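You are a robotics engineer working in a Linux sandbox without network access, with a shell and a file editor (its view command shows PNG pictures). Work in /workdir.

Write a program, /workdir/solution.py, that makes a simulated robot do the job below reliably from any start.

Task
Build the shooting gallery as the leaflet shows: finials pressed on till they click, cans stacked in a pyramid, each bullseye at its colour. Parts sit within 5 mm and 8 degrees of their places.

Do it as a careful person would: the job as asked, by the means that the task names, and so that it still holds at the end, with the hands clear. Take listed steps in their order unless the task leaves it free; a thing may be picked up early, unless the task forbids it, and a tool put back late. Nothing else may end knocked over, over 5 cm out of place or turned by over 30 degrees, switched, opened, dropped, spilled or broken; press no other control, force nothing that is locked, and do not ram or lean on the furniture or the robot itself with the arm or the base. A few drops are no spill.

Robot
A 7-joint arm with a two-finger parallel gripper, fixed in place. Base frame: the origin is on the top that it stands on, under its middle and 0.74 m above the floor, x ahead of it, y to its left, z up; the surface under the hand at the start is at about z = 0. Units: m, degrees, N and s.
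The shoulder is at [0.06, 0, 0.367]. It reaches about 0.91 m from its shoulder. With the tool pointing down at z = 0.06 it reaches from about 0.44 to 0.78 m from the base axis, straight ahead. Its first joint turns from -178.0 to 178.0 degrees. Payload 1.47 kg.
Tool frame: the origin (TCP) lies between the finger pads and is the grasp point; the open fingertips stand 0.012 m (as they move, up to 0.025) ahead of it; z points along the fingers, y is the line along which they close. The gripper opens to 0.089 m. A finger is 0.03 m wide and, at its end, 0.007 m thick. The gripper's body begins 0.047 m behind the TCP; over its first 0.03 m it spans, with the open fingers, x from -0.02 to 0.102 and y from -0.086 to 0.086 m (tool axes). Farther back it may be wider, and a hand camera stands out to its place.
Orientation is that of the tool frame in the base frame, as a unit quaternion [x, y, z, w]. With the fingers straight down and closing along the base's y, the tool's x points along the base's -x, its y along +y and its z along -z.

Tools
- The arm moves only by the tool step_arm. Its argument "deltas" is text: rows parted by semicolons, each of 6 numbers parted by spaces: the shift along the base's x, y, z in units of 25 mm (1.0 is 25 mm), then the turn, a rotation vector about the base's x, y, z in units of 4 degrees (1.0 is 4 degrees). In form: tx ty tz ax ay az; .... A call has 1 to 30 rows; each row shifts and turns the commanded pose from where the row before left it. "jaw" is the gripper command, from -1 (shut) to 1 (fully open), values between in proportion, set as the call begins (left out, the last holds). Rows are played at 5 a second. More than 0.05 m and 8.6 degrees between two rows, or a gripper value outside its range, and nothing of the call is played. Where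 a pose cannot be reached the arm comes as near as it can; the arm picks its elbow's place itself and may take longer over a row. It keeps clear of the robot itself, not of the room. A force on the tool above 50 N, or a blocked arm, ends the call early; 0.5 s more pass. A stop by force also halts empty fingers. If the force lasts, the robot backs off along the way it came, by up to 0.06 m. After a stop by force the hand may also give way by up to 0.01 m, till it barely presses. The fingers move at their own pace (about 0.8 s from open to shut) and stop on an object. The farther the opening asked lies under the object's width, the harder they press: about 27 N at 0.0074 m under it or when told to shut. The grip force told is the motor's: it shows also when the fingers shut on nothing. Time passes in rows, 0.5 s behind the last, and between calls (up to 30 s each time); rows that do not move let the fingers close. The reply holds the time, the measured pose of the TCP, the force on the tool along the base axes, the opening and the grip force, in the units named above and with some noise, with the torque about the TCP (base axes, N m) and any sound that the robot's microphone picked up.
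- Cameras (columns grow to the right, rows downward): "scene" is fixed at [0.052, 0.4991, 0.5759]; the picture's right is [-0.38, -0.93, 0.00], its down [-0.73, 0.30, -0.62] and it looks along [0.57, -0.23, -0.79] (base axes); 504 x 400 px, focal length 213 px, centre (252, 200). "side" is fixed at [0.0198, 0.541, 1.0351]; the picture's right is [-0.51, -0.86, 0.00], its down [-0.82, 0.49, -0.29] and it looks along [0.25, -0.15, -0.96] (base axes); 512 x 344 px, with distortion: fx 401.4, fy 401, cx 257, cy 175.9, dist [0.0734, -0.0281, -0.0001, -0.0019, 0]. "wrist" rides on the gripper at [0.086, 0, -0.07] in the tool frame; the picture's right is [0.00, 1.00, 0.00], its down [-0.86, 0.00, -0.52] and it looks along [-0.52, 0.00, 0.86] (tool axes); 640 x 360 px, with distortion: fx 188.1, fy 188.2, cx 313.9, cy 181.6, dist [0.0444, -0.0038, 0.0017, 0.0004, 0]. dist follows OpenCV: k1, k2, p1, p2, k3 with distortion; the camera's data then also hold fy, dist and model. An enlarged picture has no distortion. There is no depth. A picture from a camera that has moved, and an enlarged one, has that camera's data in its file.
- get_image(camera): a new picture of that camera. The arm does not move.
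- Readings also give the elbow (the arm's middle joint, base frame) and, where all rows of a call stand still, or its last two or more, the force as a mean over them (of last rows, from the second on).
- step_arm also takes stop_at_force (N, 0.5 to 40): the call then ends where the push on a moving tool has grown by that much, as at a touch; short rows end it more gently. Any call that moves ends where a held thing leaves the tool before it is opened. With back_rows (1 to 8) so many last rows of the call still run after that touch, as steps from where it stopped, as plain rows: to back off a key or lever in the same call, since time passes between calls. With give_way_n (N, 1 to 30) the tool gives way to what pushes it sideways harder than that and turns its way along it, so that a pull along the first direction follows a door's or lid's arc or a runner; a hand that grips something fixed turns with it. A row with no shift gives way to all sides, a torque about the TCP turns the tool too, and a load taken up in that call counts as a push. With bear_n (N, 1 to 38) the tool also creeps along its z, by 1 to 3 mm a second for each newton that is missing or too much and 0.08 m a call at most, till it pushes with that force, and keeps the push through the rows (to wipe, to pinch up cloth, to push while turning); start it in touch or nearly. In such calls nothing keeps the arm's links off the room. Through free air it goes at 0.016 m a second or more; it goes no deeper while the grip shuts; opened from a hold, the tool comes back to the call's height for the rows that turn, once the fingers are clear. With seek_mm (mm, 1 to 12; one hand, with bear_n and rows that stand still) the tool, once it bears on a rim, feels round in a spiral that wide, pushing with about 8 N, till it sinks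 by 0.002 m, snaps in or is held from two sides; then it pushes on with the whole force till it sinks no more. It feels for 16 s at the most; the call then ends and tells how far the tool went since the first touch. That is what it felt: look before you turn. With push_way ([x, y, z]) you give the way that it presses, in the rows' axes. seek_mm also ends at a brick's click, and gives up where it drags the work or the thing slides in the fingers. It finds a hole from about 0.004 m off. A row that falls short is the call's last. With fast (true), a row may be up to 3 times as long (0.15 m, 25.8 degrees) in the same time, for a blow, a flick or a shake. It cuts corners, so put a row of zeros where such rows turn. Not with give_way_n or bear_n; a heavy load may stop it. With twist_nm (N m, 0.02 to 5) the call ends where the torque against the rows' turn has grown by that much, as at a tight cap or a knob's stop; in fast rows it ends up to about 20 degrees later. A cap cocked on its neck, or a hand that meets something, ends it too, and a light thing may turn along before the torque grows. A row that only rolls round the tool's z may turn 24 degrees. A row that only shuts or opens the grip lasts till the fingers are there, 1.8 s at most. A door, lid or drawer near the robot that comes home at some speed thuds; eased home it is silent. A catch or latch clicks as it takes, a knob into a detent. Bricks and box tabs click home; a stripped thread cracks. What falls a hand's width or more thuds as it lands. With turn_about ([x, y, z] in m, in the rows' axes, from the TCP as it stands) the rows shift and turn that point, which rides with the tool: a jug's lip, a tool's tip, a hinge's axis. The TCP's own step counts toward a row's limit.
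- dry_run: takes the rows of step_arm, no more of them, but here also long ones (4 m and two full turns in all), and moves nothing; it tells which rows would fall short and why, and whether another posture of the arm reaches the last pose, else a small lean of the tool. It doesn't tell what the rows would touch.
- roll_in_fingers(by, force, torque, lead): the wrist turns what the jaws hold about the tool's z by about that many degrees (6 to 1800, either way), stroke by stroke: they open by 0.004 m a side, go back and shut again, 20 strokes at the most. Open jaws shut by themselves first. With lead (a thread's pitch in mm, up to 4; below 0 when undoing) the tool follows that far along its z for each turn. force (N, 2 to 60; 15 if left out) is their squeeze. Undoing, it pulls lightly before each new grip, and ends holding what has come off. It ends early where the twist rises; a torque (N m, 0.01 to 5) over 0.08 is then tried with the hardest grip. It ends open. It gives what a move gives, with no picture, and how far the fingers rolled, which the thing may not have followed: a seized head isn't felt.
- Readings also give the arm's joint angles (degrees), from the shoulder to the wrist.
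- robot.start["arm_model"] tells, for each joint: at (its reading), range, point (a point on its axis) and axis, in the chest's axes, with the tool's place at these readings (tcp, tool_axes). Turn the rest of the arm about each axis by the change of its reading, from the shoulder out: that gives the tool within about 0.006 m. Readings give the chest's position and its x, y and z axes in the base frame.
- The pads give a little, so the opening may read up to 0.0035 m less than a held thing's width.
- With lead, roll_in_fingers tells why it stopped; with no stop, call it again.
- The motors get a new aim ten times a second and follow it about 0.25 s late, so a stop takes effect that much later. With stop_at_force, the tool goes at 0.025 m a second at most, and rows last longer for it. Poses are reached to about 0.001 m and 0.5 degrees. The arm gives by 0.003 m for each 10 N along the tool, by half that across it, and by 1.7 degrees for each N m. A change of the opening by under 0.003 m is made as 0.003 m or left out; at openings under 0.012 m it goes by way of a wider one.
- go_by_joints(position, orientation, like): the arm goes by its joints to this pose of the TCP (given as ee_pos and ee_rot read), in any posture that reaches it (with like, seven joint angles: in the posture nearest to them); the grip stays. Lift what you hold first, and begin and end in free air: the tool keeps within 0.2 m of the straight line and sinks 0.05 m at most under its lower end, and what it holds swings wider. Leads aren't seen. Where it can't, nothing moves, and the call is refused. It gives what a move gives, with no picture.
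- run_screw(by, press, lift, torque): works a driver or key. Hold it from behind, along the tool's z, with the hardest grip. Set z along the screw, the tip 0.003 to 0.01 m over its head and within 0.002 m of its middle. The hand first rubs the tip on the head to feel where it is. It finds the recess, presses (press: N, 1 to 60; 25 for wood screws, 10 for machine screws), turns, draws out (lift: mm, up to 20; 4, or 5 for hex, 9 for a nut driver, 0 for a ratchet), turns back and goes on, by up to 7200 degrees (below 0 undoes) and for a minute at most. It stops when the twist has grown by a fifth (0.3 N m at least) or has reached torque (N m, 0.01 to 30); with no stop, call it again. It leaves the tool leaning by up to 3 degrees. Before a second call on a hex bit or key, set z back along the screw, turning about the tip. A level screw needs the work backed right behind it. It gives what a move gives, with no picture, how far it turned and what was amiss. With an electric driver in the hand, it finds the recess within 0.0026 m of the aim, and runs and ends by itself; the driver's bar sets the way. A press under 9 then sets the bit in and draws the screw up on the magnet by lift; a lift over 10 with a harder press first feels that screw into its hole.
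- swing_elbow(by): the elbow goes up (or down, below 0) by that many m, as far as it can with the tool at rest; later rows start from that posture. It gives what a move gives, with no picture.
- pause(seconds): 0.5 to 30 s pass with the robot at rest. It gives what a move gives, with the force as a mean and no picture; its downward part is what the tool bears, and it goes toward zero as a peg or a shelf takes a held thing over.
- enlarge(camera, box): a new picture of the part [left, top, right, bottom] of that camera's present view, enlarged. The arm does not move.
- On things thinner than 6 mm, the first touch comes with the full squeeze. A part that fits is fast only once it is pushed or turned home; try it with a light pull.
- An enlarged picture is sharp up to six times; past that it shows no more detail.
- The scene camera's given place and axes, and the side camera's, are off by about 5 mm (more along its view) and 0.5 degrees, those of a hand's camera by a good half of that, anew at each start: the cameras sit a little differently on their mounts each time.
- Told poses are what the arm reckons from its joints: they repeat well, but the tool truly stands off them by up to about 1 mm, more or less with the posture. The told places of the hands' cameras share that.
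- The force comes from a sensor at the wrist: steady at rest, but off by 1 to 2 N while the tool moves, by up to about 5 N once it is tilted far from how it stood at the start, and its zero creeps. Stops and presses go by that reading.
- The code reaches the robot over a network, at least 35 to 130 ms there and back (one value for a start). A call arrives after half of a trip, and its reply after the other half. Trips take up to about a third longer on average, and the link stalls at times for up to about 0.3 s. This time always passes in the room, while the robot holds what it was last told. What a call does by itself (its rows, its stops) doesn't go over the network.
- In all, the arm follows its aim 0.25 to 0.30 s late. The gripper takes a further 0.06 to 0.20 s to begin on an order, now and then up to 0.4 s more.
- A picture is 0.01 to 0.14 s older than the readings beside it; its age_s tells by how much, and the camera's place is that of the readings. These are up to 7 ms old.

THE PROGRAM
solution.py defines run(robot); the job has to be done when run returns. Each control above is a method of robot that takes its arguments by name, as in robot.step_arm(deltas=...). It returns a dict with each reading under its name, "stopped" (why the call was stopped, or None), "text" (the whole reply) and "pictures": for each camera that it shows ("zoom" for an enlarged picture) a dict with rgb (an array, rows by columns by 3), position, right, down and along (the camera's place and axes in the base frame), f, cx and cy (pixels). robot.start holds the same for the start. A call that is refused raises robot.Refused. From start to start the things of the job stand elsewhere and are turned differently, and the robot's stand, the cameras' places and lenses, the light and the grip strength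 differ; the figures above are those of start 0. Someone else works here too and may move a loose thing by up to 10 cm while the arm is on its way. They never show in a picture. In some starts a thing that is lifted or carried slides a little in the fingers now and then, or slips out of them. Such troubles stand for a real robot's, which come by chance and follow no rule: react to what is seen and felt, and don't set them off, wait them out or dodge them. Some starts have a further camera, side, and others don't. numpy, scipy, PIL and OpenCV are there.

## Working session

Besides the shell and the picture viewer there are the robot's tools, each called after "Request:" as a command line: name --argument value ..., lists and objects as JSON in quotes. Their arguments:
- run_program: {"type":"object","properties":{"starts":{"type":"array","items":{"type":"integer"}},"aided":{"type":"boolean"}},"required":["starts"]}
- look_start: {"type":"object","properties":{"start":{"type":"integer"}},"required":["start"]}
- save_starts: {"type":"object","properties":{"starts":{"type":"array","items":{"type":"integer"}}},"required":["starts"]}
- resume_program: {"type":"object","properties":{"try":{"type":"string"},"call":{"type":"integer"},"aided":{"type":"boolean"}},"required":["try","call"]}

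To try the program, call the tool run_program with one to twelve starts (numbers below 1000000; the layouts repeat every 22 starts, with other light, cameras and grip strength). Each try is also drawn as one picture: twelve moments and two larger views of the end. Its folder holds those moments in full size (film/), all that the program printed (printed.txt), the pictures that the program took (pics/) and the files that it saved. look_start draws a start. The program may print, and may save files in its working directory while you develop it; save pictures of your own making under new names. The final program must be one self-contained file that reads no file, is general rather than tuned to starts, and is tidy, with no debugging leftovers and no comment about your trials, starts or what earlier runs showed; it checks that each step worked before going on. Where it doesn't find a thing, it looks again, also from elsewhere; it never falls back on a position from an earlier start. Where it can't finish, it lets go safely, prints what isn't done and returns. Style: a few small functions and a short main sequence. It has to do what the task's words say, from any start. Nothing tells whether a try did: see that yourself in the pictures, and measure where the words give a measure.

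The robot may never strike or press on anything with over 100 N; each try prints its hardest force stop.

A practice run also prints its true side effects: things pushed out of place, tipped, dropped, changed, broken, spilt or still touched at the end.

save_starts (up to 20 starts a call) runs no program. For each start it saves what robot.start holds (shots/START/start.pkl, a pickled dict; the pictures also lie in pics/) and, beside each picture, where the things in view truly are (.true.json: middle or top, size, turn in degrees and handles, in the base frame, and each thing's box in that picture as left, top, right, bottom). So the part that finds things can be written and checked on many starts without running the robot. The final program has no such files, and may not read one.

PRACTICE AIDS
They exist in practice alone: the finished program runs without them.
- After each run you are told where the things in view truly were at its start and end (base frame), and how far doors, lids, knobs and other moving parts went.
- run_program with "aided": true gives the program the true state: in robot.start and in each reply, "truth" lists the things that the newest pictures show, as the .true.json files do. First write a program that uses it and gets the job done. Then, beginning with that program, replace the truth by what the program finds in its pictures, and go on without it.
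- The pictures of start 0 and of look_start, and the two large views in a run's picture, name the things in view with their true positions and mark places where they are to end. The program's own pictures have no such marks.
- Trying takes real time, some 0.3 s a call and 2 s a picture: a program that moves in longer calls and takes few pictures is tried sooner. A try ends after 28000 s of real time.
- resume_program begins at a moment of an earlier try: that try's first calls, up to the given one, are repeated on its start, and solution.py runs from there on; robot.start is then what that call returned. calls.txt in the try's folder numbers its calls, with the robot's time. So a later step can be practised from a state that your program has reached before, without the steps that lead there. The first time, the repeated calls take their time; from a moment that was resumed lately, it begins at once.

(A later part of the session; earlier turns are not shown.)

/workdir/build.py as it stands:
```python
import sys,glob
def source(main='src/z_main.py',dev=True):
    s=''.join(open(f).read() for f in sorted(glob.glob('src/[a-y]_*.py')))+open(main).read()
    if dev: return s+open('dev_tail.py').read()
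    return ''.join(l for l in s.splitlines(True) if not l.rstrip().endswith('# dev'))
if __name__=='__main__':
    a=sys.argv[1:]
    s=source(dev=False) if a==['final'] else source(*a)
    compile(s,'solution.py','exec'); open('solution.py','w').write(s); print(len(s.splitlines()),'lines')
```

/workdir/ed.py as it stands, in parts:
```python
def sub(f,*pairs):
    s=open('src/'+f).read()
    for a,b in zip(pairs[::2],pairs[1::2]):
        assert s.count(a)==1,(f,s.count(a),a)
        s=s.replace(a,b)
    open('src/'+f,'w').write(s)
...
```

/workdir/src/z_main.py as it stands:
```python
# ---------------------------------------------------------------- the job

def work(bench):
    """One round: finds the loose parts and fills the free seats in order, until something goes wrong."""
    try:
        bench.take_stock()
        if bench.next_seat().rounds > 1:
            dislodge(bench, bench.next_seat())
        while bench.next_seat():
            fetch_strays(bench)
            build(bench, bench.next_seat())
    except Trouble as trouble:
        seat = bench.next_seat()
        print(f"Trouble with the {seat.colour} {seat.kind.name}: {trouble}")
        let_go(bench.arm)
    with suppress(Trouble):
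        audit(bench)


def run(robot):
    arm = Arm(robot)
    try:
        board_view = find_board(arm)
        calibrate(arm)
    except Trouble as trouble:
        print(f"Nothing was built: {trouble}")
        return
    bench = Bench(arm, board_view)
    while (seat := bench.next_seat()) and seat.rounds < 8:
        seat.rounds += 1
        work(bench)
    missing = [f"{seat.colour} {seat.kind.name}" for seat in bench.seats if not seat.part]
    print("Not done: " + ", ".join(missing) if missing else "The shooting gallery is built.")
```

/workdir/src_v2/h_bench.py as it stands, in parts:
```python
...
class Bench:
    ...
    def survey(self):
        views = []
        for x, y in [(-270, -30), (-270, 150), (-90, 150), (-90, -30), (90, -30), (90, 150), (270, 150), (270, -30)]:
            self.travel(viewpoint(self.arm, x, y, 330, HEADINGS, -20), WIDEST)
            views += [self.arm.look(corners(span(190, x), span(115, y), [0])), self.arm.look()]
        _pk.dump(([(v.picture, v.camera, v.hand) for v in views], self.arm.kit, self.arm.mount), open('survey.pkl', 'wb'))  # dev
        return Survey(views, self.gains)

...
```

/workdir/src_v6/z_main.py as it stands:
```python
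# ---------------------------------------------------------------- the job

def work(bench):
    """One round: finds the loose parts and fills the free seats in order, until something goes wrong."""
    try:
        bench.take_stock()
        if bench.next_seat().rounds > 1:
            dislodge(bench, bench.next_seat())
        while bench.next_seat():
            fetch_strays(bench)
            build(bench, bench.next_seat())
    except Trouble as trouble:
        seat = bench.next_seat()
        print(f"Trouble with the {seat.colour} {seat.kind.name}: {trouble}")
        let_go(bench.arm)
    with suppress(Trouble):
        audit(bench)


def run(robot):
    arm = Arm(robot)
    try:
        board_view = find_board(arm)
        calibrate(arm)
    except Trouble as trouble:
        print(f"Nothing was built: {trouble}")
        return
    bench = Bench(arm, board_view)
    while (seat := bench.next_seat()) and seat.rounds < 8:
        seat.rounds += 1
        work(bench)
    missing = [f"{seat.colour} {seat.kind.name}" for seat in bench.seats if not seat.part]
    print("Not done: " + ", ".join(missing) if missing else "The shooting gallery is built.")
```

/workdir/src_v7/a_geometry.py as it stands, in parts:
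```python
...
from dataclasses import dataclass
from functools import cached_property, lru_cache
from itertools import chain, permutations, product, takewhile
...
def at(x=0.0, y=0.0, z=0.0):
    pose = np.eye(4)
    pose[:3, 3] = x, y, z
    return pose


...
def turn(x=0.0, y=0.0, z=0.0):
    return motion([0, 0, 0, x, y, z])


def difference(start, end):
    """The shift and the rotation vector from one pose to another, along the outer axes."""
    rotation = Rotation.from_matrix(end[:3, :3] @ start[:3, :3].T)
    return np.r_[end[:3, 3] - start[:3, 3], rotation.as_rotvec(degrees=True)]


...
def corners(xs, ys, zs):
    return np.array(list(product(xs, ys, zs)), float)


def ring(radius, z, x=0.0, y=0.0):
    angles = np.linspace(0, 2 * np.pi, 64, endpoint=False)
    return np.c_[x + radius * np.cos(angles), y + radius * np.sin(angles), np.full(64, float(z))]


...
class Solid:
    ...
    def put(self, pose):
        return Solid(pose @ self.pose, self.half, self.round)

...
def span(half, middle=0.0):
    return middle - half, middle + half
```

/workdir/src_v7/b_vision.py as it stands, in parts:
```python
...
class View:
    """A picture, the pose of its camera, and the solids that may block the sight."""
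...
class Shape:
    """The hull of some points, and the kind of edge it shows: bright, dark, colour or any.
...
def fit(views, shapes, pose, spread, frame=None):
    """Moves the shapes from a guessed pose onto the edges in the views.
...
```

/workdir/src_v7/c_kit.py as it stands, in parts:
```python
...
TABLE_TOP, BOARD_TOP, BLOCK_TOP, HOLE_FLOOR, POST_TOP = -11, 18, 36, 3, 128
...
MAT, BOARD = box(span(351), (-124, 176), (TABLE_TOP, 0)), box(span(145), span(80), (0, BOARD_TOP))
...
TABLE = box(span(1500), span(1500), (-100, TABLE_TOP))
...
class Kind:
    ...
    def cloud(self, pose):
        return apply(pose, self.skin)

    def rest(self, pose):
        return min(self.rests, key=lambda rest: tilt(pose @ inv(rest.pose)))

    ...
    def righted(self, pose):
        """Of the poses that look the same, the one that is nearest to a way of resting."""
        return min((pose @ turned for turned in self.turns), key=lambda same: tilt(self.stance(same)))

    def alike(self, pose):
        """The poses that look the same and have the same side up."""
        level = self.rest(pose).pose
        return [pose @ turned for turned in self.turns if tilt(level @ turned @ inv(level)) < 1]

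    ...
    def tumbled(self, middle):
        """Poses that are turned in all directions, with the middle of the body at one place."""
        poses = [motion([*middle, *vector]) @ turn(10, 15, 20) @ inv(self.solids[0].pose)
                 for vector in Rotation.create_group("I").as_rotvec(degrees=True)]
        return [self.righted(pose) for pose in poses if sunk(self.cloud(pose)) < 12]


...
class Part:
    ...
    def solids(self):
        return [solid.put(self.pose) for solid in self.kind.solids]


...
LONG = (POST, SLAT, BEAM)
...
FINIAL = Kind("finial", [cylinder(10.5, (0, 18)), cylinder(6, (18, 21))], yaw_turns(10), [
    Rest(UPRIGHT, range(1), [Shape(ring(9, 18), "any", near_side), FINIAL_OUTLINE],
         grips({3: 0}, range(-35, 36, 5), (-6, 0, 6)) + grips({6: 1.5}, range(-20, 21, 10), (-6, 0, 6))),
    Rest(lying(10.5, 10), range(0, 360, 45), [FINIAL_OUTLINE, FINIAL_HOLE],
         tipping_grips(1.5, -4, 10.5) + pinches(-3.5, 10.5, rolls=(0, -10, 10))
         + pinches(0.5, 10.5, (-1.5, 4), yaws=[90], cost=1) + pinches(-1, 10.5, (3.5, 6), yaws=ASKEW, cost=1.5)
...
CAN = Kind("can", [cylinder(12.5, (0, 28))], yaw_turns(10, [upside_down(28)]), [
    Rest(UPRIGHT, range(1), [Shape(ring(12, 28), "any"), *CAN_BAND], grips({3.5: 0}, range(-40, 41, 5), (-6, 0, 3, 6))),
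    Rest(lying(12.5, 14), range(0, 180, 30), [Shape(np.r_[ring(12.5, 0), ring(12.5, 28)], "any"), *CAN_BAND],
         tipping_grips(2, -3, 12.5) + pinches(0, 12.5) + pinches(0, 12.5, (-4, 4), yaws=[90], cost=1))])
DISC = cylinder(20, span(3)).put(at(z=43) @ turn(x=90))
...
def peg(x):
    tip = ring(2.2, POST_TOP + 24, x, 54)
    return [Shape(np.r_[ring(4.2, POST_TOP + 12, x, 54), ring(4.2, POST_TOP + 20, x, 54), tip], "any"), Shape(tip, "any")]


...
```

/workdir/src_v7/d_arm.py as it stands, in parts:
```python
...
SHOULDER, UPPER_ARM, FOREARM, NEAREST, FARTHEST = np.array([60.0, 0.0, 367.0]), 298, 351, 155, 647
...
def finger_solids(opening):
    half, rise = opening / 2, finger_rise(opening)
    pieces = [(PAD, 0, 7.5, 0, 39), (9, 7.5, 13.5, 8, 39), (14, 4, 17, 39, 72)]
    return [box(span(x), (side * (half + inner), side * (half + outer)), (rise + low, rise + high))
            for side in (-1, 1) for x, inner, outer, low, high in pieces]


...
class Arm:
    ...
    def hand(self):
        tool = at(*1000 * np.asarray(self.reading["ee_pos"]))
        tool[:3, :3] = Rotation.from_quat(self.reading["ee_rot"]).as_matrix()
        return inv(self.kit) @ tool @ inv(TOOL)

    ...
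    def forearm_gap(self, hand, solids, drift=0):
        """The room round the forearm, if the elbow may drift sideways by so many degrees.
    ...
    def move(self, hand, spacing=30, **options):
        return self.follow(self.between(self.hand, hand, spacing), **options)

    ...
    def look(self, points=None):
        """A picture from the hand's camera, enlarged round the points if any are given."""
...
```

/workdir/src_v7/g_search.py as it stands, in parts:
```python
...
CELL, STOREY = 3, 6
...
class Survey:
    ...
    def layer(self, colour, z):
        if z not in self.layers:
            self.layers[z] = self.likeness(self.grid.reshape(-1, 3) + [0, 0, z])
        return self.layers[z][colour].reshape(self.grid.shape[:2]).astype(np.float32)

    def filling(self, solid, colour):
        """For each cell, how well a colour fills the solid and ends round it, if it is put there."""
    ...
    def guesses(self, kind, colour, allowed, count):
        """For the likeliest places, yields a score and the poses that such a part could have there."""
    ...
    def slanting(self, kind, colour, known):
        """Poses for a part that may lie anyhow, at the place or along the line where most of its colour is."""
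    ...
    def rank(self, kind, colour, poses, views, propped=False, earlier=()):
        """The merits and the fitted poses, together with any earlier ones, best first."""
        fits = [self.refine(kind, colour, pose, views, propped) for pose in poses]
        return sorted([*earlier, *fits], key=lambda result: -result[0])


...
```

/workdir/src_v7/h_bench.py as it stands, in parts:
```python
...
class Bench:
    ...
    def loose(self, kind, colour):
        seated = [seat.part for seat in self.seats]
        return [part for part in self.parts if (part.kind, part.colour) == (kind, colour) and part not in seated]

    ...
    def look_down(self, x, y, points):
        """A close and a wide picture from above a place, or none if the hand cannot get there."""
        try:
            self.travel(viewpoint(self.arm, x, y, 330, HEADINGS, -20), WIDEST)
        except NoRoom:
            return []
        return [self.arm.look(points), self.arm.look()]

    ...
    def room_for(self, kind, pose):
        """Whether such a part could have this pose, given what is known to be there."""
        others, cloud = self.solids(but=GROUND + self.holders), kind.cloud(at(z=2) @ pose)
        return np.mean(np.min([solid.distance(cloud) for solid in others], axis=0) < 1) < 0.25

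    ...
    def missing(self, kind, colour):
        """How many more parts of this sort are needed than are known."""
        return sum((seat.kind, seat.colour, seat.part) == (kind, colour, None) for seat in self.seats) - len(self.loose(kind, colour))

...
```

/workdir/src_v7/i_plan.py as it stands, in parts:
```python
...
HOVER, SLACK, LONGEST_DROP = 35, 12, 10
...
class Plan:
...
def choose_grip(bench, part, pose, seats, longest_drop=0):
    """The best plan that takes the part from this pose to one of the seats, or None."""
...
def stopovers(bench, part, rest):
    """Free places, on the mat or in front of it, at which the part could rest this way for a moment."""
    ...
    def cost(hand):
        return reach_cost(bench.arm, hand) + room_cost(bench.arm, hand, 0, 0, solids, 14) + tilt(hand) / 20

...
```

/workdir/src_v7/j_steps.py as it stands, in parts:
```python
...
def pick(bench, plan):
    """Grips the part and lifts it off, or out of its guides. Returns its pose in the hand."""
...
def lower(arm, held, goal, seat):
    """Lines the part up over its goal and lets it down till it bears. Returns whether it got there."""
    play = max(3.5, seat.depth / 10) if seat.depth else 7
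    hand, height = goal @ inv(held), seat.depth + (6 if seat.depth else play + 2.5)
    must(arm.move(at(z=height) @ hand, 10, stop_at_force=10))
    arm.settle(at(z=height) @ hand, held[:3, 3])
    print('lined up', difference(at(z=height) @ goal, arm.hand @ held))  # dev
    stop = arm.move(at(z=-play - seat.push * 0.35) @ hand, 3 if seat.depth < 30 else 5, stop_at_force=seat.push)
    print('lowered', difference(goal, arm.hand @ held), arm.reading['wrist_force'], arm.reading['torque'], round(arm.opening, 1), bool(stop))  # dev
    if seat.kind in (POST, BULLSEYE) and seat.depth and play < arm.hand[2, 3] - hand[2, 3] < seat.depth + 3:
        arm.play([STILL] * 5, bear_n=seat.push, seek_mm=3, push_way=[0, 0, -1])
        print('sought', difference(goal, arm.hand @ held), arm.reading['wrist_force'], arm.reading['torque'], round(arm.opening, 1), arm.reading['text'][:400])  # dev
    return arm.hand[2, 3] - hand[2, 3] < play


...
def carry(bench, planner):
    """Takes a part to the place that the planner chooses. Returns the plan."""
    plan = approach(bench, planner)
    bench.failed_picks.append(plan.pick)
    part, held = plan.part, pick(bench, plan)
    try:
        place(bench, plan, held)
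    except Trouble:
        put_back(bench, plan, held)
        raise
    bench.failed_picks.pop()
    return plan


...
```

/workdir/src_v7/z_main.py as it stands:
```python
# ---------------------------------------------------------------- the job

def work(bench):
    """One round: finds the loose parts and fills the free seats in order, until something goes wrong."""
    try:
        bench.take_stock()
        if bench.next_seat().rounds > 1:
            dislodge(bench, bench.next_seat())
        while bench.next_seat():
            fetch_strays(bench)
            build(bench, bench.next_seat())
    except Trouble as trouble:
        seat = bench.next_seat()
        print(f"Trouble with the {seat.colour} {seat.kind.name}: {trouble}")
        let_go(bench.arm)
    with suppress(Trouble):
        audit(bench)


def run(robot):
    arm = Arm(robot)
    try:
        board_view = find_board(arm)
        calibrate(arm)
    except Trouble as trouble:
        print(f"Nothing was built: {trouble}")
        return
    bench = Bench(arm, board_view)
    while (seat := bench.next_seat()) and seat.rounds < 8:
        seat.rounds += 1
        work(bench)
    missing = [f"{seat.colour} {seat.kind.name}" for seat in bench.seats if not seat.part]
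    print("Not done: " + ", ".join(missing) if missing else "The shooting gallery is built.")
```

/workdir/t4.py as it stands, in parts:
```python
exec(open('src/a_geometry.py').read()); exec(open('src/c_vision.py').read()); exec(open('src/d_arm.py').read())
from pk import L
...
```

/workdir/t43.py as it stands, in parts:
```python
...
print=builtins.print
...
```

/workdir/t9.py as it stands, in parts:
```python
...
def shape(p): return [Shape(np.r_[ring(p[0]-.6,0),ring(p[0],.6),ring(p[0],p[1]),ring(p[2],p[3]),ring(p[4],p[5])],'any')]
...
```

```bash
cd /workdir && python3 - <<'E'
from ed import *
sub('j_steps.py','''    part, held = plan.part, pick(bench, plan)
''','''    held = pick(bench, plan)
''','''    stop = arm.move(at(z=-play''','''    arm.move(at(z=-play''',', round(arm.opening, 1), bool(stop))  # dev',', round(arm.opening, 1))  # dev')
E
grep -n "quality" src/e_setup.py | cut -c1-160; awk 'length>120 && $0 !~ /# dev$/ {print FILENAME":"FNR": "$0}' src/*.py
```

```text
59:        pose, quality = fit([view], BOARD_SHAPES, guess, [5, 5, 8, 0, 0, 2])
60:        print('board', name, difference(np.eye(4), guess), difference(np.eye(4), pose), quality)  # dev
61:        if quality > 0.6:
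69:    pose, quality = fit([view], shapes, pose, [4, 4, 4, 0.4, 0.4, 0.6])
70:    print('sighting', difference(np.eye(4), pose), quality)  # dev
src/c_kit.py:127:     """Hand poses that lean and are shifted toward the camera. The heights of the pads' lowest corner each have a cost."""
src/c_kit.py:213:          [Shape(corners(span(140), span(14), [0, 12]), "colour"), *(Shape(ring(6.5, 12, x), "dark") for x in (-124, 124))],
src/c_kit.py:218: FINIAL_OUTLINE = Shape(np.concatenate([ring(*size) for size in ((9.9, 0), (10.5, 0.6), (10.5, 13), (9, 18), (4.5, 21))]), "any")
src/c_kit.py:219: FINIAL_HOLE, ASKEW = Shape(ring(4.1, 0.8), "dark", from_below), [side * yaw for yaw in (4, 8, 12, 16, 20, 40, 65) for side in (-1, 1)]
src/c_kit.py:274:     return [Shape(corners(span(half_x + grow, x), span(half_y + grow, y), [top - 1.2 + grow]), "any") for grow in (0, 1.2)]
src/c_kit.py:285:     return [Shape(np.r_[ring(4.2, POST_TOP + 12, x, 54), ring(4.2, POST_TOP + 20, x, 54), tip], "any"), Shape(tip, "any")]
src/c_kit.py:289:     """The seats in the leaflet's order. The posts and each row of cans begin at this side, 1 for right and -1 for left."""
src/d_arm.py:70:         return wrist, self.shoulder + UPPER_ARM * np.array([x / level * np.cos(rise), y / level * np.cos(rise), np.sin(rise)])
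src/d_arm.py:92:         bulge, axis = 0.9 * np.cross(hand[:3, 2], wrist - hand[:3, 3]), (wrist - self.shoulder) / norm(wrist - self.shoulder)
src/d_arm.py:154:             self.reading = self.robot.go_by_joints(position=(tool[:3, 3] / 1000).tolist(), like=list(map(float, joints)),
src/d_arm.py:190:         return View(picture, hand @ self.mount, hand, [solid.put(hand) for solid in (*finger_solids(self.opening + 1), palm)])
src/g_search.py:40:                key=lambda order: sum(shares[colour][row, column] ** 0.2 for colour, row, column in zip(order, rows, columns)))
src/g_search.py:96:         scores = {rest: np.array([self.filling(kind.solids[0].put(turn(z=yaw) @ rest.pose), colour) for yaw in rest.yaws])
src/g_search.py:117:         heights, share, least = (range(5, 150, 2 * STOREY), 0.6, 300) if kind in LONG else (range(5, 72, STOREY), 0.4, 20)
src/g_search.py:123:             heap = max((points[norm(points - a, axis=1) < norm(body.half)] for a in random.choice(points, 1000)), key=len)
src/h_bench.py:46:             return min(min(clearance(apply(pose, points), solids, radii), arm.forearm_gap(pose, solids, drift)) for pose in poses)
src/h_bench.py:127:             spun = [kind.righted(fits[0][1] @ DISC.pose @ turn(z=angle) @ inv(DISC.pose)) for angle in range(0, 360, 15)]
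src/h_bench.py:144:             if worth > 0.65 * merit and all(norm(difference(other, same)) > 25 for r in rivals for same in kind.alike(r)):
src/h_bench.py:152:         return sum((seat.kind, seat.colour, seat.part) == (kind, colour, None) for seat in self.seats) - len(self.loose(kind, colour))
src/h_bench.py:160:         guesses = chain(survey.guesses(kind, colour, lambda pose: self.room_for(kind, pose), self.missing(kind, colour) + 7),
src/h_bench.py:170:         if inspections and kind not in (FINIAL, CAN) and (poses := survey.slanting(kind, colour, self.solids(but=[TABLE, MAT]))):
src/h_bench.py:191:             views += [view for x, y in places for view in self.look_down(x, y, corners(span(190, x), span(115, y), [0]))]
src/i_plan.py:135:     costs = [norm(spot - part.pose[:3, 3]) / 500 - min(gap, 45) / 20 + abs(norm((spot - bench.arm.shoulder)[:2]) - 480) / 300
src/i_plan.py:146:     return next(filter(None, (choose_grip(bench, part, pose, stopovers(bench, part, rest), LONGEST_DROP) for rest in rests)), None)
src/i_plan.py:208:             yield abs(shift) / 60 + abs(lean) / 40 + abs(roll) / 20 + 8 / bite, frame @ at(0, y.min() + np.ptp(y) / 2, low), np.ptp(y)
src/j_steps.py:74:     views = bench.look(np.concatenate([kind.cloud(bench.arm.hand @ held), *(shape.points for shape in seat.shapes)]), part)
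```

```bash
cd /workdir && python3 - <<'E'
from ed import *
sub('e_setup.py','''    pose, quality = fit([view], shapes, pose, [4, 4, 4, 0.4, 0.4, 0.6])
    print('sighting', difference(np.eye(4), pose), quality)  # dev
''','''    pose, _ = fit([view], shapes, pose, [4, 4, 4, 0.4, 0.4, 0.6])
''')
sub('c_kit.py',
'''"""Hand poses that lean and are shifted toward the camera. The heights of the pads' lowest corner each have a cost."""''',
'''"""Hand poses that lean and are shifted toward the camera. Each height of the pads' lowest corner has a cost."""''',
'''"colour"), *(Shape(ring(6.5, 12, x), "dark") for x in (-124, 124))],''','''"colour"),
          *(Shape(ring(6.5, 12, x), "dark") for x in (-124, 124))],''',
'''FINIAL_OUTLINE = Shape(np.concatenate([ring(*size) for size in ((9.9, 0), (10.5, 0.6), (10.5, 13), (9, 18), (4.5, 21))]), "any")
FINIAL_HOLE, ASKEW = Shape(ring(4.1, 0.8), "dark", from_below), [side * yaw for yaw in (4, 8, 12, 16, 20, 40, 65) for side in (-1, 1)]
''','''FINIAL_OUTLINE = Shape(np.r_[ring(9.9, 0), ring(10.5, 0.6), ring(10.5, 13), ring(9, 18), ring(4.5, 21)], "any")
FINIAL_HOLE = Shape(ring(4.1, 0.8), "dark", from_below)
ASKEW = [side * yaw for yaw in (4, 8, 12, 16, 20, 40, 65) for side in (-1, 1)]
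''',
'''[top - 1.2 + grow]), "any") for grow in (0, 1.2)]''','''[top - 1.2 + grow]), "any")
            for grow in (0, 1.2)]''',
'''    tip = ring(2.2, POST_TOP + 24, x, 54)
    return [Shape(np.r_[ring(4.2, POST_TOP + 12, x, 54), ring(4.2, POST_TOP + 20, x, 54), tip], "any"), Shape(tip, "any")]
''','''    foot, shoulder, tip = (ring(radius, POST_TOP + z, x, 54) for radius, z in ((4.2, 12), (4.2, 20), (2.2, 24)))
    return [Shape(np.r_[foot, shoulder, tip], "any"), Shape(tip, "any")]
''',
'''"""The seats in the leaflet's order. The posts and each row of cans begin at this side, 1 for right and -1 for left."""''',
'''"""The seats in the leaflet's order. The posts and each row of cans begin at this side: 1 is right, -1 left."""''')
sub('d_arm.py',
'''        return wrist, self.shoulder + UPPER_ARM * np.array([x / level * np.cos(rise), y / level * np.cos(rise), np.sin(rise)])
''','''        upper_arm = np.array([x / level * np.cos(rise), y / level * np.cos(rise), np.sin(rise)])
        return wrist, self.shoulder + UPPER_ARM * upper_arm
''',
'''        bulge, axis = 0.9 * np.cross(hand[:3, 2], wrist - hand[:3, 3]), (wrist - self.shoulder) / norm(wrist - self.shoulder)
''','''        bulge = 0.9 * np.cross(hand[:3, 2], wrist - hand[:3, 3])
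        axis = (wrist - self.shoulder) / norm(wrist - self.shoulder)
''',
'''            self.reading = self.robot.go_by_joints(position=(tool[:3, 3] / 1000).tolist(), like=list(map(float, joints)),
                                                   orientation=Rotation.from_matrix(tool[:3, :3]).as_quat().tolist())
''','''            self.reading = self.robot.go_by_joints(position=(tool[:3, 3] / 1000).tolist(),
                                                   orientation=Rotation.from_matrix(tool[:3, :3]).as_quat().tolist(),
                                                   like=list(map(float, joints)))
''',
'''        return View(picture, hand @ self.mount, hand, [solid.put(hand) for solid in (*finger_solids(self.opening + 1), palm)])
''','''        blockers = [solid.put(hand) for solid in (*finger_solids(self.opening + 1), palm)]
        return View(picture, hand @ self.mount, hand, blockers)
''')
sub('g_search.py',
'''key=lambda order: sum(shares[colour][row, column] ** 0.2 for colour, row, column in zip(order, rows, columns)))''',
'''key=lambda order: sum(shares[colour][y, x] ** 0.2 for colour, y, x in zip(order, rows, columns)))''',
'''        scores = {rest: np.array([self.filling(kind.solids[0].put(turn(z=yaw) @ rest.pose), colour) for yaw in rest.yaws])
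''','''        body = kind.solids[0]
        scores = {rest: np.array([self.filling(body.put(turn(z=yaw) @ rest.pose), colour) for yaw in rest.yaws])
''',
'''        heights, share, least = (range(5, 150, 2 * STOREY), 0.6, 300) if kind in LONG else (range(5, 72, STOREY), 0.4, 20)
        points = np.concatenate([(self.grid + [0, 0, z])[self.layer(colour, z) > share] for z in heights])
''','''        top, step, share, least = (150, 2 * STOREY, 0.6, 300) if kind in LONG else (72, STOREY, 0.4, 20)
        points = np.concatenate([(self.grid + [0, 0, z])[self.layer(colour, z) > share] for z in range(5, top, step)])
''',
'''            heap = max((points[norm(points - a, axis=1) < norm(body.half)] for a in random.choice(points, 1000)), key=len)
            return kind.tumbled(heap.mean(0))
''','''            heaps = (points[norm(points - a, axis=1) < norm(body.half)] for a in random.choice(points, 1000))
            return kind.tumbled(max(heaps, key=len).mean(0))
''')
sub('h_bench.py',
'''arm.forearm_gap(pose, solids, drift)) for pose in poses)''','''arm.forearm_gap(pose, solids, drift))
                       for pose in poses)''',
'''            spun = [kind.righted(fits[0][1] @ DISC.pose @ turn(z=angle) @ inv(DISC.pose)) for angle in range(0, 360, 15)]
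''','''            disc = fits[0][1] @ DISC.pose
            spun = [kind.righted(disc @ turn(z=angle) @ inv(DISC.pose)) for angle in range(0, 360, 15)]
''',
'''            if worth > 0.65 * merit and all(norm(difference(other, same)) > 25 for r in rivals for same in kind.alike(r)):
''','''            known = (same for rival in rivals for same in kind.alike(rival))
            if worth > 0.65 * merit and all(norm(difference(other, same)) > 25 for same in known):
''',
'''        return sum((seat.kind, seat.colour, seat.part) == (kind, colour, None) for seat in self.seats) - len(self.loose(kind, colour))
''','''        free = sum((seat.kind, seat.colour, seat.part) == (kind, colour, None) for seat in self.seats)
        return free - len(self.loose(kind, colour))
''',
'''        guesses = chain(survey.guesses(kind, colour, lambda pose: self.room_for(kind, pose), self.missing(kind, colour) + 7),
''','''        guesses = chain(survey.guesses(kind, colour, partial(self.room_for, kind), self.missing(kind, colour) + 7),
''',
'''        if inspections and kind not in (FINIAL, CAN) and (poses := survey.slanting(kind, colour, self.solids(but=[TABLE, MAT]))):
            doubtful.append((np.inf, [pose for _, pose in survey.rank(kind, colour, poses, survey.views, True)[:4]]))
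''','''        if inspections and kind not in (FINIAL, CAN):
            poses = survey.slanting(kind, colour, self.solids(but=[TABLE, MAT]))
            if fits := survey.rank(kind, colour, poses, survey.views, True):
                doubtful.append((np.inf, [pose for _, pose in fits[:4]]))
''',
'''            views += [view for x, y in places for view in self.look_down(x, y, corners(span(190, x), span(115, y), [0]))]
''','''            for x, y in places:
                views += self.look_down(x, y, corners(span(190, x), span(115, y), [0]))
''')
sub('a_geometry.py','cached_property, lru_cache','cached_property, lru_cache, partial')
sub('i_plan.py',
'''min(gap, 45) / 20 + abs(norm((spot - bench.arm.shoulder)[:2]) - 480) / 300
             for spot, gap in zip(spots, room)]''','''min(gap, 45) / 20
             + abs(norm((spot - bench.arm.shoulder)[:2]) - 480) / 300 for spot, gap in zip(spots, room)]''',
'''    return next(filter(None, (choose_grip(bench, part, pose, stopovers(bench, part, rest), LONGEST_DROP) for rest in rests)), None)
''','''    plans = (choose_grip(bench, part, pose, stopovers(bench, part, rest), LONGEST_DROP) for rest in rests)
    return next(filter(None, plans), None)
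''',
'''            yield abs(shift) / 60 + abs(lean) / 40 + abs(roll) / 20 + 8 / bite, frame @ at(0, y.min() + np.ptp(y) / 2, low), np.ptp(y)
''','''            cost = abs(shift) / 60 + abs(lean) / 40 + abs(roll) / 20 + 8 / bite
            yield cost, frame @ at(0, y.min() + np.ptp(y) / 2, low), np.ptp(y)
''')
sub('j_steps.py',
'''    views = bench.look(np.concatenate([kind.cloud(bench.arm.hand @ held), *(shape.points for shape in seat.shapes)]), part)
''','''    points = np.concatenate([kind.cloud(bench.arm.hand @ held), *(shape.points for shape in seat.shapes)])
    views = bench.look(points, part)
''')
E
awk 'length>120 && $0 !~ /# dev$/ {print FILENAME":"FNR": "$0}' src/*.py; python3 build.py && python3 t48.py | head -3 && python3 t7.py -q 0 4 2>&1 | tail -5; head -20 t43.py
```

```text
1959 lines
19 95 -105 52 ['2.6->spot[-183. -175.]', '5.6->slot[-275.  -64.]', '0.1->seat[ 90. -52.]'] 4.6
19 71 -116 -6 ['2.5->spot[-170. -145.]', '5.6->slot[-275.  -64.]', '0.1->seat[ 90. -52.]'] 3.0
19 39 -156 51 ['2.9->slot[-203.  -64.]', '0.1->seat[ 90. -52.]'] 1.1
finial white TROUBLE there is no way to grip it [array([-338.,  248.,   -1.])] 1.5s
start 4 [ 335. -237.  356.]
FETCH finial white r 1 c3.5 | pick [-349.  241.   -1.] yaw 160 tilt 35 st 2 gap 10.8 | place [-300. -165.   -0.] yaw 90 tilt 35 gap 30 1.7s  
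beam red r 0 c4.5 | pick [335.  61.   5.] yaw 90 tilt 9 st 84 gap 7.3 | place seat yaw 180 tilt 0 gap 13.8 1.1s  route(0/55,0,0.99,19.0)
finial white r 1 c9.2 | pick [-300. -170.    4.] yaw 90 tilt 60 st 31 gap 30 | place seat yaw -140 tilt 30 gap 2.5 6.3s 
from t24 import *
import dv,builtins
print=builtins.print
def gains(V):
    v=max(V[1::2],key=lambda v:v.sees(level_grid(span(100),(25,70),18,5)).mean()-norm(v.camera[:2,3])/1000)
    points = level_grid(span(100), (25, 70), BOARD_TOP, 5).reshape(-1, 3); cc,rr=np.rint(v.project(points[v.sees(points)])).astype(int).T
    return np.array([180,170,125])/np.median(v.picture['rgb'][rr,cc],axis=0)
def load(c):
    V,k,m,seated=survey2('runs/%s.pkl'%c); seats=building_order(1 if apply(inv(k),SHOULDER)[0]>0 else -1,['red']*4)
    known=[s.put(p) for i,p in seated for s in seats[i].kind.solids]+[s.put(inv(k)) for s in STAND]
    S=Survey(V,gains(V)); S.discount([Part(seats[i].kind,seats[i].colour,p) for i,p in seated if seats[i].kind in LONG[1:]]); S.block([TUB]+[s for s in known+LEAFLET if s.bounds[1][2]>70])
    return S,known
if __name__=='__main__':
  for a in sys.argv[1:]:
    c,kn,col=a.split(':'); kind=globals()[kn]; S,known=load(c); print('==',a)
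    others=known+LEAFLET+ROOM[4:]
    def ok(pose):
        cloud=kind.cloud(at(z=2)@pose); return np.mean(np.min([s.distance(cloud) for s in others],axis=0)<1)<0.25
    for sc,poses in S.guesses(kind,col,ok,8):
        fits=S.rank(kind,col,poses,S.views)
```

```bash
cd /workdir && rm -rf src_v7 && cp -r src src_v7 && python3 build.py final && python3 -c "import solution" && cp solution.py final_a.py
```

```text
1885 lines
```

Request:
run_program --starts '[135,136,137,138,139,140,141,143]'

```text
start 135: the program ran to its end; ended at 1105 s after 583 calls; force stops 0; side effects: none; picture: runs/035_start135/film.png
truly, at the start (base frame, m): grooved post middle [0.605, -0.423, 0.086], turned -180.0 degrees; grooved post middle [0.185, -0.423, 0.086], turned 0.0 degrees; green back slat middle [0.395, -0.41, 0.029], turned 180.0 degrees; teal back slat middle [0.73, -0.313, 0.029], turned -90.0 degrees; blue back slat middle [0.395, -0.45, 0.029], turned 180.0 degrees; red roof beam middle [0.06, -0.313, 0.017], turned -90.0 degrees; yellow bullseye middle [0.67, -0.223, 0.043], turned 180.0 degrees; red bullseye middle [0.598, -0.323, 0.043], turned 180.0 degrees; blue bullseye middle [0.67, -0.323, 0.043], turned 180.0 degrees; green bullseye middle [0.598, -0.223, 0.043], turned 180.0 degrees; orange toy can middle [0.186, -0.334, 0.025], turned 135.0 degrees; orange toy can middle [0.123, -0.372, 0.025], turned 180.0 degrees; orange toy can middle [0.192, -0.278, 0.025], turned 180.0 degrees; orange toy can middle [0.126, -0.278, 0.025], turned 180.0 degrees; orange toy can middle [0.192, -0.208, 0.025], turned 180.0 degrees; orange toy can middle [0.126, -0.208, 0.025], turned 180.0 degrees
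truly, at the end (base frame, m): grooved post middle [0.515, -0.342, 0.089], turned -180.0 degrees; grooved post middle [0.275, -0.342, 0.089], turned 0.0 degrees; green back slat middle [0.396, -0.342, 0.047], turned 180.0 degrees; teal back slat middle [0.395, -0.342, 0.083], turned 0.0 degrees; blue back slat middle [0.395, -0.342, 0.119], turned -180.0 degrees; red roof beam middle [0.396, -0.342, 0.145], turned 0.0 degrees; yellow bullseye middle [0.486, -0.236, 0.046], turned -179.0 degrees; red bullseye middle [0.426, -0.236, 0.046], turned -180.0 degrees; blue bullseye middle [0.365, -0.236, 0.046], turned -180.0 degrees; green bullseye middle [0.306, -0.236, 0.046], turned -179.0 degrees; orange toy can middle [0.395, -0.286, 0.061], turned -104.0 degrees; orange toy can middle [0.395, -0.286, 0.117], turned -100.0 degrees; orange toy can middle [0.366, -0.286, 0.061], turned -130.0 degrees; orange toy can middle [0.381, -0.286, 0.089], turned 100.0 degrees; orange toy can middle [0.424, -0.286, 0.061], turned -49.0 degrees; orange toy can middle [0.41, -0.286, 0.089], turned -80.0 degrees
The shooting gallery is built.

start 136: the program ran to its end; ended at 1146 s after 622 calls; force stops 0; side effects: none; picture: runs/035_start136/film.png
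truly, at the start (base frame, m): grooved post middle [0.605, -0.373, 0.086], turned -180.0 degrees; grooved post middle [0.185, -0.373, 0.086], turned 0.0 degrees; green back slat middle [0.395, -0.36, 0.029], turned 180.0 degrees; teal back slat middle [0.73, -0.263, 0.029], turned -90.0 degrees; blue back slat middle [0.395, -0.4, 0.029], turned 180.0 degrees; red roof beam middle [0.06, -0.263, 0.017], turned -90.0 degrees; yellow bullseye middle [0.67, -0.173, 0.043], turned 180.0 degrees; red bullseye middle [0.598, -0.273, 0.043], turned 180.0 degrees; blue bullseye middle [0.67, -0.273, 0.043], turned 180.0 degrees; green bullseye middle [0.598, -0.173, 0.043], turned 180.0 degrees; orange toy can middle [0.18, -0.318, 0.025], turned 58.0 degrees; orange toy can middle [0.121, -0.348, 0.025], turned -93.0 degrees; orange toy can middle [0.192, -0.228, 0.025], turned 180.0 degrees; orange toy can middle [0.126, -0.228, 0.025], turned 180.0 degrees; orange toy can middle [0.192, -0.158, 0.025], turned 180.0 degrees; orange toy can middle [0.126, -0.158, 0.025], turned 180.0 degrees
truly, at the end (base frame, m): grooved post middle [0.515, -0.292, 0.089], turned -180.0 degrees; grooved post middle [0.275, -0.292, 0.089], turned 0.0 degrees; green back slat middle [0.396, -0.292, 0.047], turned 180.0 degrees; teal back slat middle [0.395, -0.292, 0.083], turned 0.0 degrees; blue back slat middle [0.395, -0.292, 0.119], turned -180.0 degrees; red roof beam middle [0.396, -0.292, 0.145], turned 0.0 degrees; yellow bullseye middle [0.486, -0.186, 0.046], turned -180.0 degrees; red bullseye middle [0.426, -0.186, 0.046], turned -180.0 degrees; blue bullseye middle [0.365, -0.186, 0.046], turned -180.0 degrees; green bullseye middle [0.306, -0.187, 0.046], turned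 -180.0 degrees; orange toy can middle [0.424, -0.236, 0.061], turned -172.0 degrees; orange toy can middle [0.396, -0.236, 0.117], turned -102.0 degrees; orange toy can middle [0.367, -0.237, 0.061], turned -19.0 degrees; orange toy can middle [0.381, -0.237, 0.089], turned -40.0 degrees; orange toy can middle [0.396, -0.236, 0.061], turned -140.0 degrees; orange toy can middle [0.41, -0.237, 0.089], turned -80.0 degrees
The shooting gallery is built.

start 137: the program ran to its end; ended at 1627 s after 817 calls; force stops 0; side effects: none; picture: runs/035_start137/film.png
truly, at the start (base frame, m): grooved post middle [0.366, 0.232, 0.086], turned -45.0 degrees; grooved post middle [0.663, -0.065, 0.086], turned 135.0 degrees; green back slat middle [0.506, 0.074, 0.029], turned -45.0 degrees; teal back slat middle [0.2, 0.243, 0.029], turned 45.0 degrees; blue back slat middle [0.534, 0.103, 0.029], turned -45.0 degrees; red roof beam middle [0.674, -0.231, 0.017], turned 45.0 degrees; yellow bullseye middle [0.179, 0.136, 0.043], turned -45.0 degrees; red bullseye middle [0.301, 0.156, 0.043], turned -45.0 degrees; blue bullseye middle [0.25, 0.207, 0.043], turned -45.0 degrees; green bullseye middle [0.23, 0.086, 0.043], turned -45.0 degrees; orange toy can middle [0.605, -0.113, 0.025], turned -45.0 degrees; orange toy can middle [0.68, -0.163, 0.025], turned -4.0 degrees; orange toy can middle [0.556, -0.163, 0.025], turned -45.0 degrees; orange toy can middle [0.618, -0.209, 0.025], turned 122.0 degrees; orange toy can middle [0.506, -0.212, 0.025], turned -45.0 degrees; orange toy can middle [0.553, -0.259, 0.025], turned -45.0 degrees
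truly, at the end (base frame, m): grooved post middle [0.372, 0.111, 0.089], turned -45.0 degrees; grooved post middle [0.542, -0.059, 0.089], turned 135.0 degrees; green back slat middle [0.457, 0.027, 0.047], turned -45.0 degrees; teal back slat middle [0.458, 0.026, 0.083], turned -45.0 degrees; blue back slat middle [0.458, 0.026, 0.119], turned -45.0 degrees; red roof beam middle [0.457, 0.026, 0.145], turned -45.0 degrees; yellow bullseye middle [0.319, 0.015, 0.046], turned 135.0 degrees; red bullseye middle [0.361, -0.027, 0.046], turned -45.0 degrees; blue bullseye middle [0.404, -0.07, 0.046], turned 135.0 degrees; green bullseye middle [0.446, -0.113, 0.046], turned -45.0 degrees; orange toy can middle [0.419, -0.014, 0.117], turned -139.0 degrees; orange toy can middle [0.429, -0.023, 0.089], turned -154.0 degrees; orange toy can middle [0.398, 0.007, 0.061], turned 15.0 degrees; orange toy can middle [0.439, -0.034, 0.061], turned 152.0 degrees; orange toy can middle [0.419, -0.013, 0.061], turned -154.0 degrees; orange toy can middle [0.408, -0.004, 0.089], turned 25.0 degrees
Trouble with the orange can: the arm was stopped in row 13: the held thing left the tool
Trouble with the orange can: it is not where it should be
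The shooting gallery is built.

start 138: the program ran to its end; ended at 1182 s after 631 calls; force stops 0; side effects: none; picture: runs/035_start138/film.png
truly, at the start (base frame, m): grooved post middle [0.605, -0.423, 0.086], turned -180.0 degrees; grooved post middle [0.185, -0.423, 0.086], turned 0.0 degrees; green back slat middle [0.395, -0.41, 0.029], turned 180.0 degrees; teal back slat middle [0.73, -0.313, 0.029], turned -90.0 degrees; blue back slat middle [0.395, -0.45, 0.029], turned 180.0 degrees; red roof beam middle [0.06, -0.313, 0.017], turned -90.0 degrees; yellow bullseye middle [0.67, -0.223, 0.043], turned 180.0 degrees; red bullseye middle [0.598, -0.323, 0.043], turned 180.0 degrees; blue bullseye middle [0.67, -0.323, 0.043], turned 180.0 degrees; green bullseye middle [0.598, -0.223, 0.043], turned 180.0 degrees; orange toy can middle [0.217, -0.329, 0.025], turned 101.0 degrees; orange toy can middle [0.114, -0.34, 0.025], turned -3.0 degrees; orange toy can middle [0.192, -0.278, 0.025], turned 180.0 degrees; orange toy can middle [0.126, -0.278, 0.025], turned 180.0 degrees; orange toy can middle [0.192, -0.208, 0.025], turned 180.0 degrees; orange toy can middle [0.126, -0.208, 0.025], turned 180.0 degrees
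truly, at the end (base frame, m): grooved post middle [0.515, -0.342, 0.089], turned -180.0 degrees; grooved post middle [0.275, -0.342, 0.089], turned 0.0 degrees; green back slat middle [0.395, -0.343, 0.047], turned -180.0 degrees; teal back slat middle [0.394, -0.342, 0.083], turned 0.0 degrees; blue back slat middle [0.395, -0.342, 0.119], turned -180.0 degrees; red roof beam middle [0.396, -0.343, 0.145], turned 0.0 degrees; yellow bullseye middle [0.486, -0.236, 0.046], turned -180.0 degrees; red bullseye middle [0.426, -0.236, 0.046], turned 180.0 degrees; blue bullseye middle [0.365, -0.236, 0.046], turned -180.0 degrees; green bullseye middle [0.305, -0.236, 0.046], turned 180.0 degrees; orange toy can middle [0.365, -0.286, 0.061], turned -39.0 degrees; orange toy can middle [0.395, -0.286, 0.117], turned -13.0 degrees; orange toy can middle [0.394, -0.287, 0.061], turned -30.0 degrees; orange toy can middle [0.38, -0.286, 0.089], turned 100.0 degrees; orange toy can middle [0.424, -0.287, 0.061], turned -50.0 degrees; orange toy can middle [0.409, -0.287, 0.089], turned -80.0 degrees
Trouble with the white finial: it is not where it should be
The shooting gallery is built.

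start 139: the program ran to its end; ended at 1252 s after 644 calls; force stops 0; side effects: none; picture: runs/035_start139/film.png
truly, at the start (base frame, m): grooved post middle [0.655, -0.373, 0.086], turned -180.0 degrees; grooved post middle [0.235, -0.373, 0.086], turned 0.0 degrees; green back slat middle [0.445, -0.36, 0.029], turned 180.0 degrees; teal back slat middle [0.78, -0.263, 0.029], turned -90.0 degrees; blue back slat middle [0.445, -0.4, 0.029], turned 180.0 degrees; red roof beam middle [0.11, -0.263, 0.017], turned -90.0 degrees; yellow bullseye middle [0.72, -0.173, 0.043], turned 180.0 degrees; red bullseye middle [0.648, -0.273, 0.043], turned 180.0 degrees; blue bullseye middle [0.72, -0.273, 0.043], turned 180.0 degrees; green bullseye middle [0.648, -0.173, 0.043], turned 180.0 degrees; orange toy can middle [0.242, -0.298, 0.025], turned 180.0 degrees; orange toy can middle [0.188, -0.313, 0.025], turned 92.0 degrees; orange toy can middle [0.242, -0.228, 0.025], turned 180.0 degrees; orange toy can middle [0.171, -0.254, 0.025], turned -136.0 degrees; orange toy can middle [0.242, -0.158, 0.025], turned 180.0 degrees; orange toy can middle [0.176, -0.158, 0.025], turned 180.0 degrees
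truly, at the end (base frame, m): grooved post middle [0.565, -0.292, 0.089], turned -180.0 degrees; grooved post middle [0.325, -0.292, 0.089], turned 0.0 degrees; green back slat middle [0.445, -0.292, 0.047], turned -180.0 degrees; teal back slat middle [0.445, -0.292, 0.083], turned 0.0 degrees; blue back slat middle [0.445, -0.292, 0.119], turned -180.0 degrees; red roof beam middle [0.446, -0.293, 0.145], turned 0.0 degrees; yellow bullseye middle [0.535, -0.186, 0.046], turned -180.0 degrees; red bullseye middle [0.475, -0.185, 0.046], turned 180.0 degrees; blue bullseye middle [0.415, -0.186, 0.046], turned 179.0 degrees; green bullseye middle [0.354, -0.186, 0.046], turned 180.0 degrees; orange toy can middle [0.445, -0.236, 0.061], turned 11.0 degrees; orange toy can middle [0.444, -0.235, 0.117], turned 44.0 degrees; orange toy can middle [0.416, -0.237, 0.061], turned -20.0 degrees; orange toy can middle [0.431, -0.235, 0.089], turned -85.0 degrees; orange toy can middle [0.474, -0.236, 0.061], turned -140.0 degrees; orange toy can middle [0.459, -0.236, 0.089], turned -89.0 degrees
Trouble with the orange can: it is not where it should be
The shooting gallery is built.

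start 140: the program ran to its end; ended at 1308 s after 645 calls; force stops 0; side effects: none; picture: runs/035_start140/film.png
truly, at the start (base frame, m): grooved post middle [0.727, 0.129, 0.086], turned -135.0 degrees; grooved post middle [0.43, -0.168, 0.086], turned 45.0 degrees; green back slat middle [0.569, -0.011, 0.029], turned -135.0 degrees; teal back slat middle [0.738, 0.295, 0.029], turned -45.0 degrees; blue back slat middle [0.597, -0.039, 0.029], turned -135.0 degrees; red roof beam middle [0.264, -0.179, 0.017], turned -45.0 degrees; yellow bullseye middle [0.632, 0.316, 0.043], turned -135.0 degrees; red bullseye middle [0.651, 0.194, 0.043], turned -135.0 degrees; blue bullseye middle [0.702, 0.245, 0.043], turned -135.0 degrees; green bullseye middle [0.581, 0.265, 0.043], turned -135.0 degrees; orange toy can middle [0.455, -0.115, 0.025], turned 148.0 degrees; orange toy can middle [0.354, -0.106, 0.025], turned -58.0 degrees; orange toy can middle [0.325, -0.031, 0.025], turned 42.0 degrees; orange toy can middle [0.301, -0.132, 0.025], turned -131.0 degrees; orange toy can middle [0.283, -0.011, 0.025], turned -135.0 degrees; orange toy can middle [0.236, -0.058, 0.025], turned -135.0 degrees
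truly, at the end (base frame, m): grooved post middle [0.606, 0.122, 0.089], turned -135.0 degrees; grooved post middle [0.437, -0.047, 0.089], turned 45.0 degrees; green back slat middle [0.521, 0.038, 0.047], turned -135.0 degrees; teal back slat middle [0.521, 0.037, 0.083], turned 45.0 degrees; blue back slat middle [0.522, 0.038, 0.119], turned -135.0 degrees; red roof beam middle [0.522, 0.037, 0.145], turned 45.0 degrees; yellow bullseye middle [0.51, 0.175, 0.046], turned -135.0 degrees; red bullseye middle [0.468, 0.134, 0.046], turned -135.0 degrees; blue bullseye middle [0.426, 0.091, 0.046], turned -136.0 degrees; green bullseye middle [0.383, 0.049, 0.046], turned -135.0 degrees; orange toy can middle [0.482, 0.077, 0.061], turned -22.0 degrees; orange toy can middle [0.471, 0.067, 0.089], turned -89.0 degrees; orange toy can middle [0.462, 0.056, 0.061], turned -138.0 degrees; orange toy can middle [0.492, 0.088, 0.089], turned -31.0 degrees; orange toy can middle [0.503, 0.097, 0.061], turned -95.0 degrees; orange toy can middle [0.481, 0.077, 0.117], turned -166.0 degrees
The shooting gallery is built.

start 141: the program ran to its end; ended at 2104 s after 1045 calls; force stops 0; side effects: none; picture: runs/035_start141/film.png
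truly, at the start (base frame, m): grooved post middle [0.366, 0.232, 0.086], turned -45.0 degrees; grooved post middle [0.663, -0.065, 0.086], turned 135.0 degrees; green back slat middle [0.506, 0.074, 0.029], turned -45.0 degrees; teal back slat middle [0.2, 0.243, 0.029], turned 45.0 degrees; blue back slat middle [0.534, 0.103, 0.029], turned -45.0 degrees; red roof beam middle [0.674, -0.231, 0.017], turned 45.0 degrees; yellow bullseye middle [0.179, 0.136, 0.043], turned -45.0 degrees; red bullseye middle [0.301, 0.156, 0.043], turned -45.0 degrees; blue bullseye middle [0.25, 0.207, 0.043], turned -45.0 degrees; green bullseye middle [0.23, 0.086, 0.043], turned -45.0 degrees; orange toy can middle [0.615, -0.117, 0.025], turned -101.0 degrees; orange toy can middle [0.65, -0.175, 0.025], turned -82.0 degrees; orange toy can middle [0.556, -0.163, 0.025], turned -45.0 degrees; orange toy can middle [0.602, -0.209, 0.025], turned -45.0 degrees; orange toy can middle [0.506, -0.212, 0.025], turned -45.0 degrees; orange toy can middle [0.553, -0.259, 0.025], turned -45.0 degrees
truly, at the end (base frame, m): grooved post middle [0.373, 0.111, 0.089], turned -45.0 degrees; grooved post middle [0.543, -0.058, 0.089], turned 135.0 degrees; green back slat middle [0.458, 0.026, 0.047], turned -45.0 degrees; teal back slat middle [0.458, 0.026, 0.083], turned -45.0 degrees; blue back slat middle [0.458, 0.026, 0.119], turned -45.0 degrees; red roof beam middle [0.458, 0.027, 0.145], turned -45.0 degrees; yellow bullseye middle [0.319, 0.015, 0.046], turned 135.0 degrees; red bullseye middle [0.361, -0.028, 0.046], turned -45.0 degrees; blue bullseye middle [0.404, -0.07, 0.046], turned 135.0 degrees; green bullseye middle [0.446, -0.112, 0.046], turned -45.0 degrees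; orange toy can middle [0.439, -0.033, 0.061], turned -102.0 degrees; orange toy can middle [0.419, -0.014, 0.117], turned -19.0 degrees; orange toy can middle [0.397, 0.007, 0.061], turned 15.0 degrees; orange toy can middle [0.409, -0.003, 0.089], turned 25.0 degrees; orange toy can middle [0.419, -0.012, 0.061], turned -15.0 degrees; orange toy can middle [0.428, -0.023, 0.089], turned -24.0 degrees
Trouble with the green slat: it does not go in
Trouble with the white finial: the arm was stopped in row 13: the held thing left the tool
Trouble with the blue bullseye: it does not go in
The shooting gallery is built.

start 143: the program ran to its end; ended at 1534 s after 789 calls; force stops 0; side effects: none; picture: runs/035_start143/film.png
truly, at the start (base frame, m): grooved post middle [0.423, 0.605, 0.086], turned -90.0 degrees; grooved post middle [0.423, 0.185, 0.086], turned 90.0 degrees; green back slat middle [0.41, 0.395, 0.029], turned -90.0 degrees; teal back slat middle [0.313, 0.73, 0.029], turned 0.0 degrees; blue back slat middle [0.45, 0.395, 0.029], turned -90.0 degrees; red roof beam middle [0.313, 0.06, 0.017], turned 0.0 degrees; yellow bullseye middle [0.223, 0.67, 0.043], turned -90.0 degrees; red bullseye middle [0.323, 0.598, 0.043], turned -90.0 degrees; blue bullseye middle [0.323, 0.67, 0.043], turned -90.0 degrees; green bullseye middle [0.223, 0.598, 0.043], turned -90.0 degrees; orange toy can middle [0.368, 0.199, 0.025], turned -94.0 degrees; orange toy can middle [0.32, 0.165, 0.025], turned 46.0 degrees; orange toy can middle [0.275, 0.213, 0.025], turned -141.0 degrees; orange toy can middle [0.293, 0.104, 0.025], turned 72.0 degrees; orange toy can middle [0.208, 0.192, 0.025], turned -90.0 degrees; orange toy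 can middle [0.208, 0.126, 0.025], turned -90.0 degrees
truly, at the end (base frame, m): grooved post middle [0.342, 0.276, 0.089], turned 90.0 degrees; grooved post middle [0.342, 0.516, 0.089], turned -90.0 degrees; green back slat middle [0.342, 0.396, 0.047], turned -90.0 degrees; teal back slat middle [0.342, 0.396, 0.083], turned 90.0 degrees; blue back slat middle [0.342, 0.396, 0.119], turned -90.0 degrees; red roof beam middle [0.342, 0.396, 0.145], turned 90.0 degrees; yellow bullseye middle [0.236, 0.485, 0.046], turned -90.0 degrees; red bullseye middle [0.236, 0.426, 0.046], turned -90.0 degrees; blue bullseye middle [0.237, 0.365, 0.046], turned -90.0 degrees; green bullseye middle [0.237, 0.305, 0.046], turned -90.0 degrees; orange toy can middle [0.286, 0.395, 0.061], turned 41.0 degrees; orange toy can middle [0.287, 0.381, 0.089], turned 26.0 degrees; orange toy can middle [0.287, 0.367, 0.061], turned 150.0 degrees; orange toy can middle [0.286, 0.396, 0.117], turned 52.0 degrees; orange toy can middle [0.286, 0.424, 0.061], turned -50.0 degrees; orange toy can middle [0.286, 0.41, 0.089], turned 0.0 degrees
Trouble with the wood post: the arm was stopped in row 3: the force on the tool changed by as much as was asked
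The shooting gallery is built.
```

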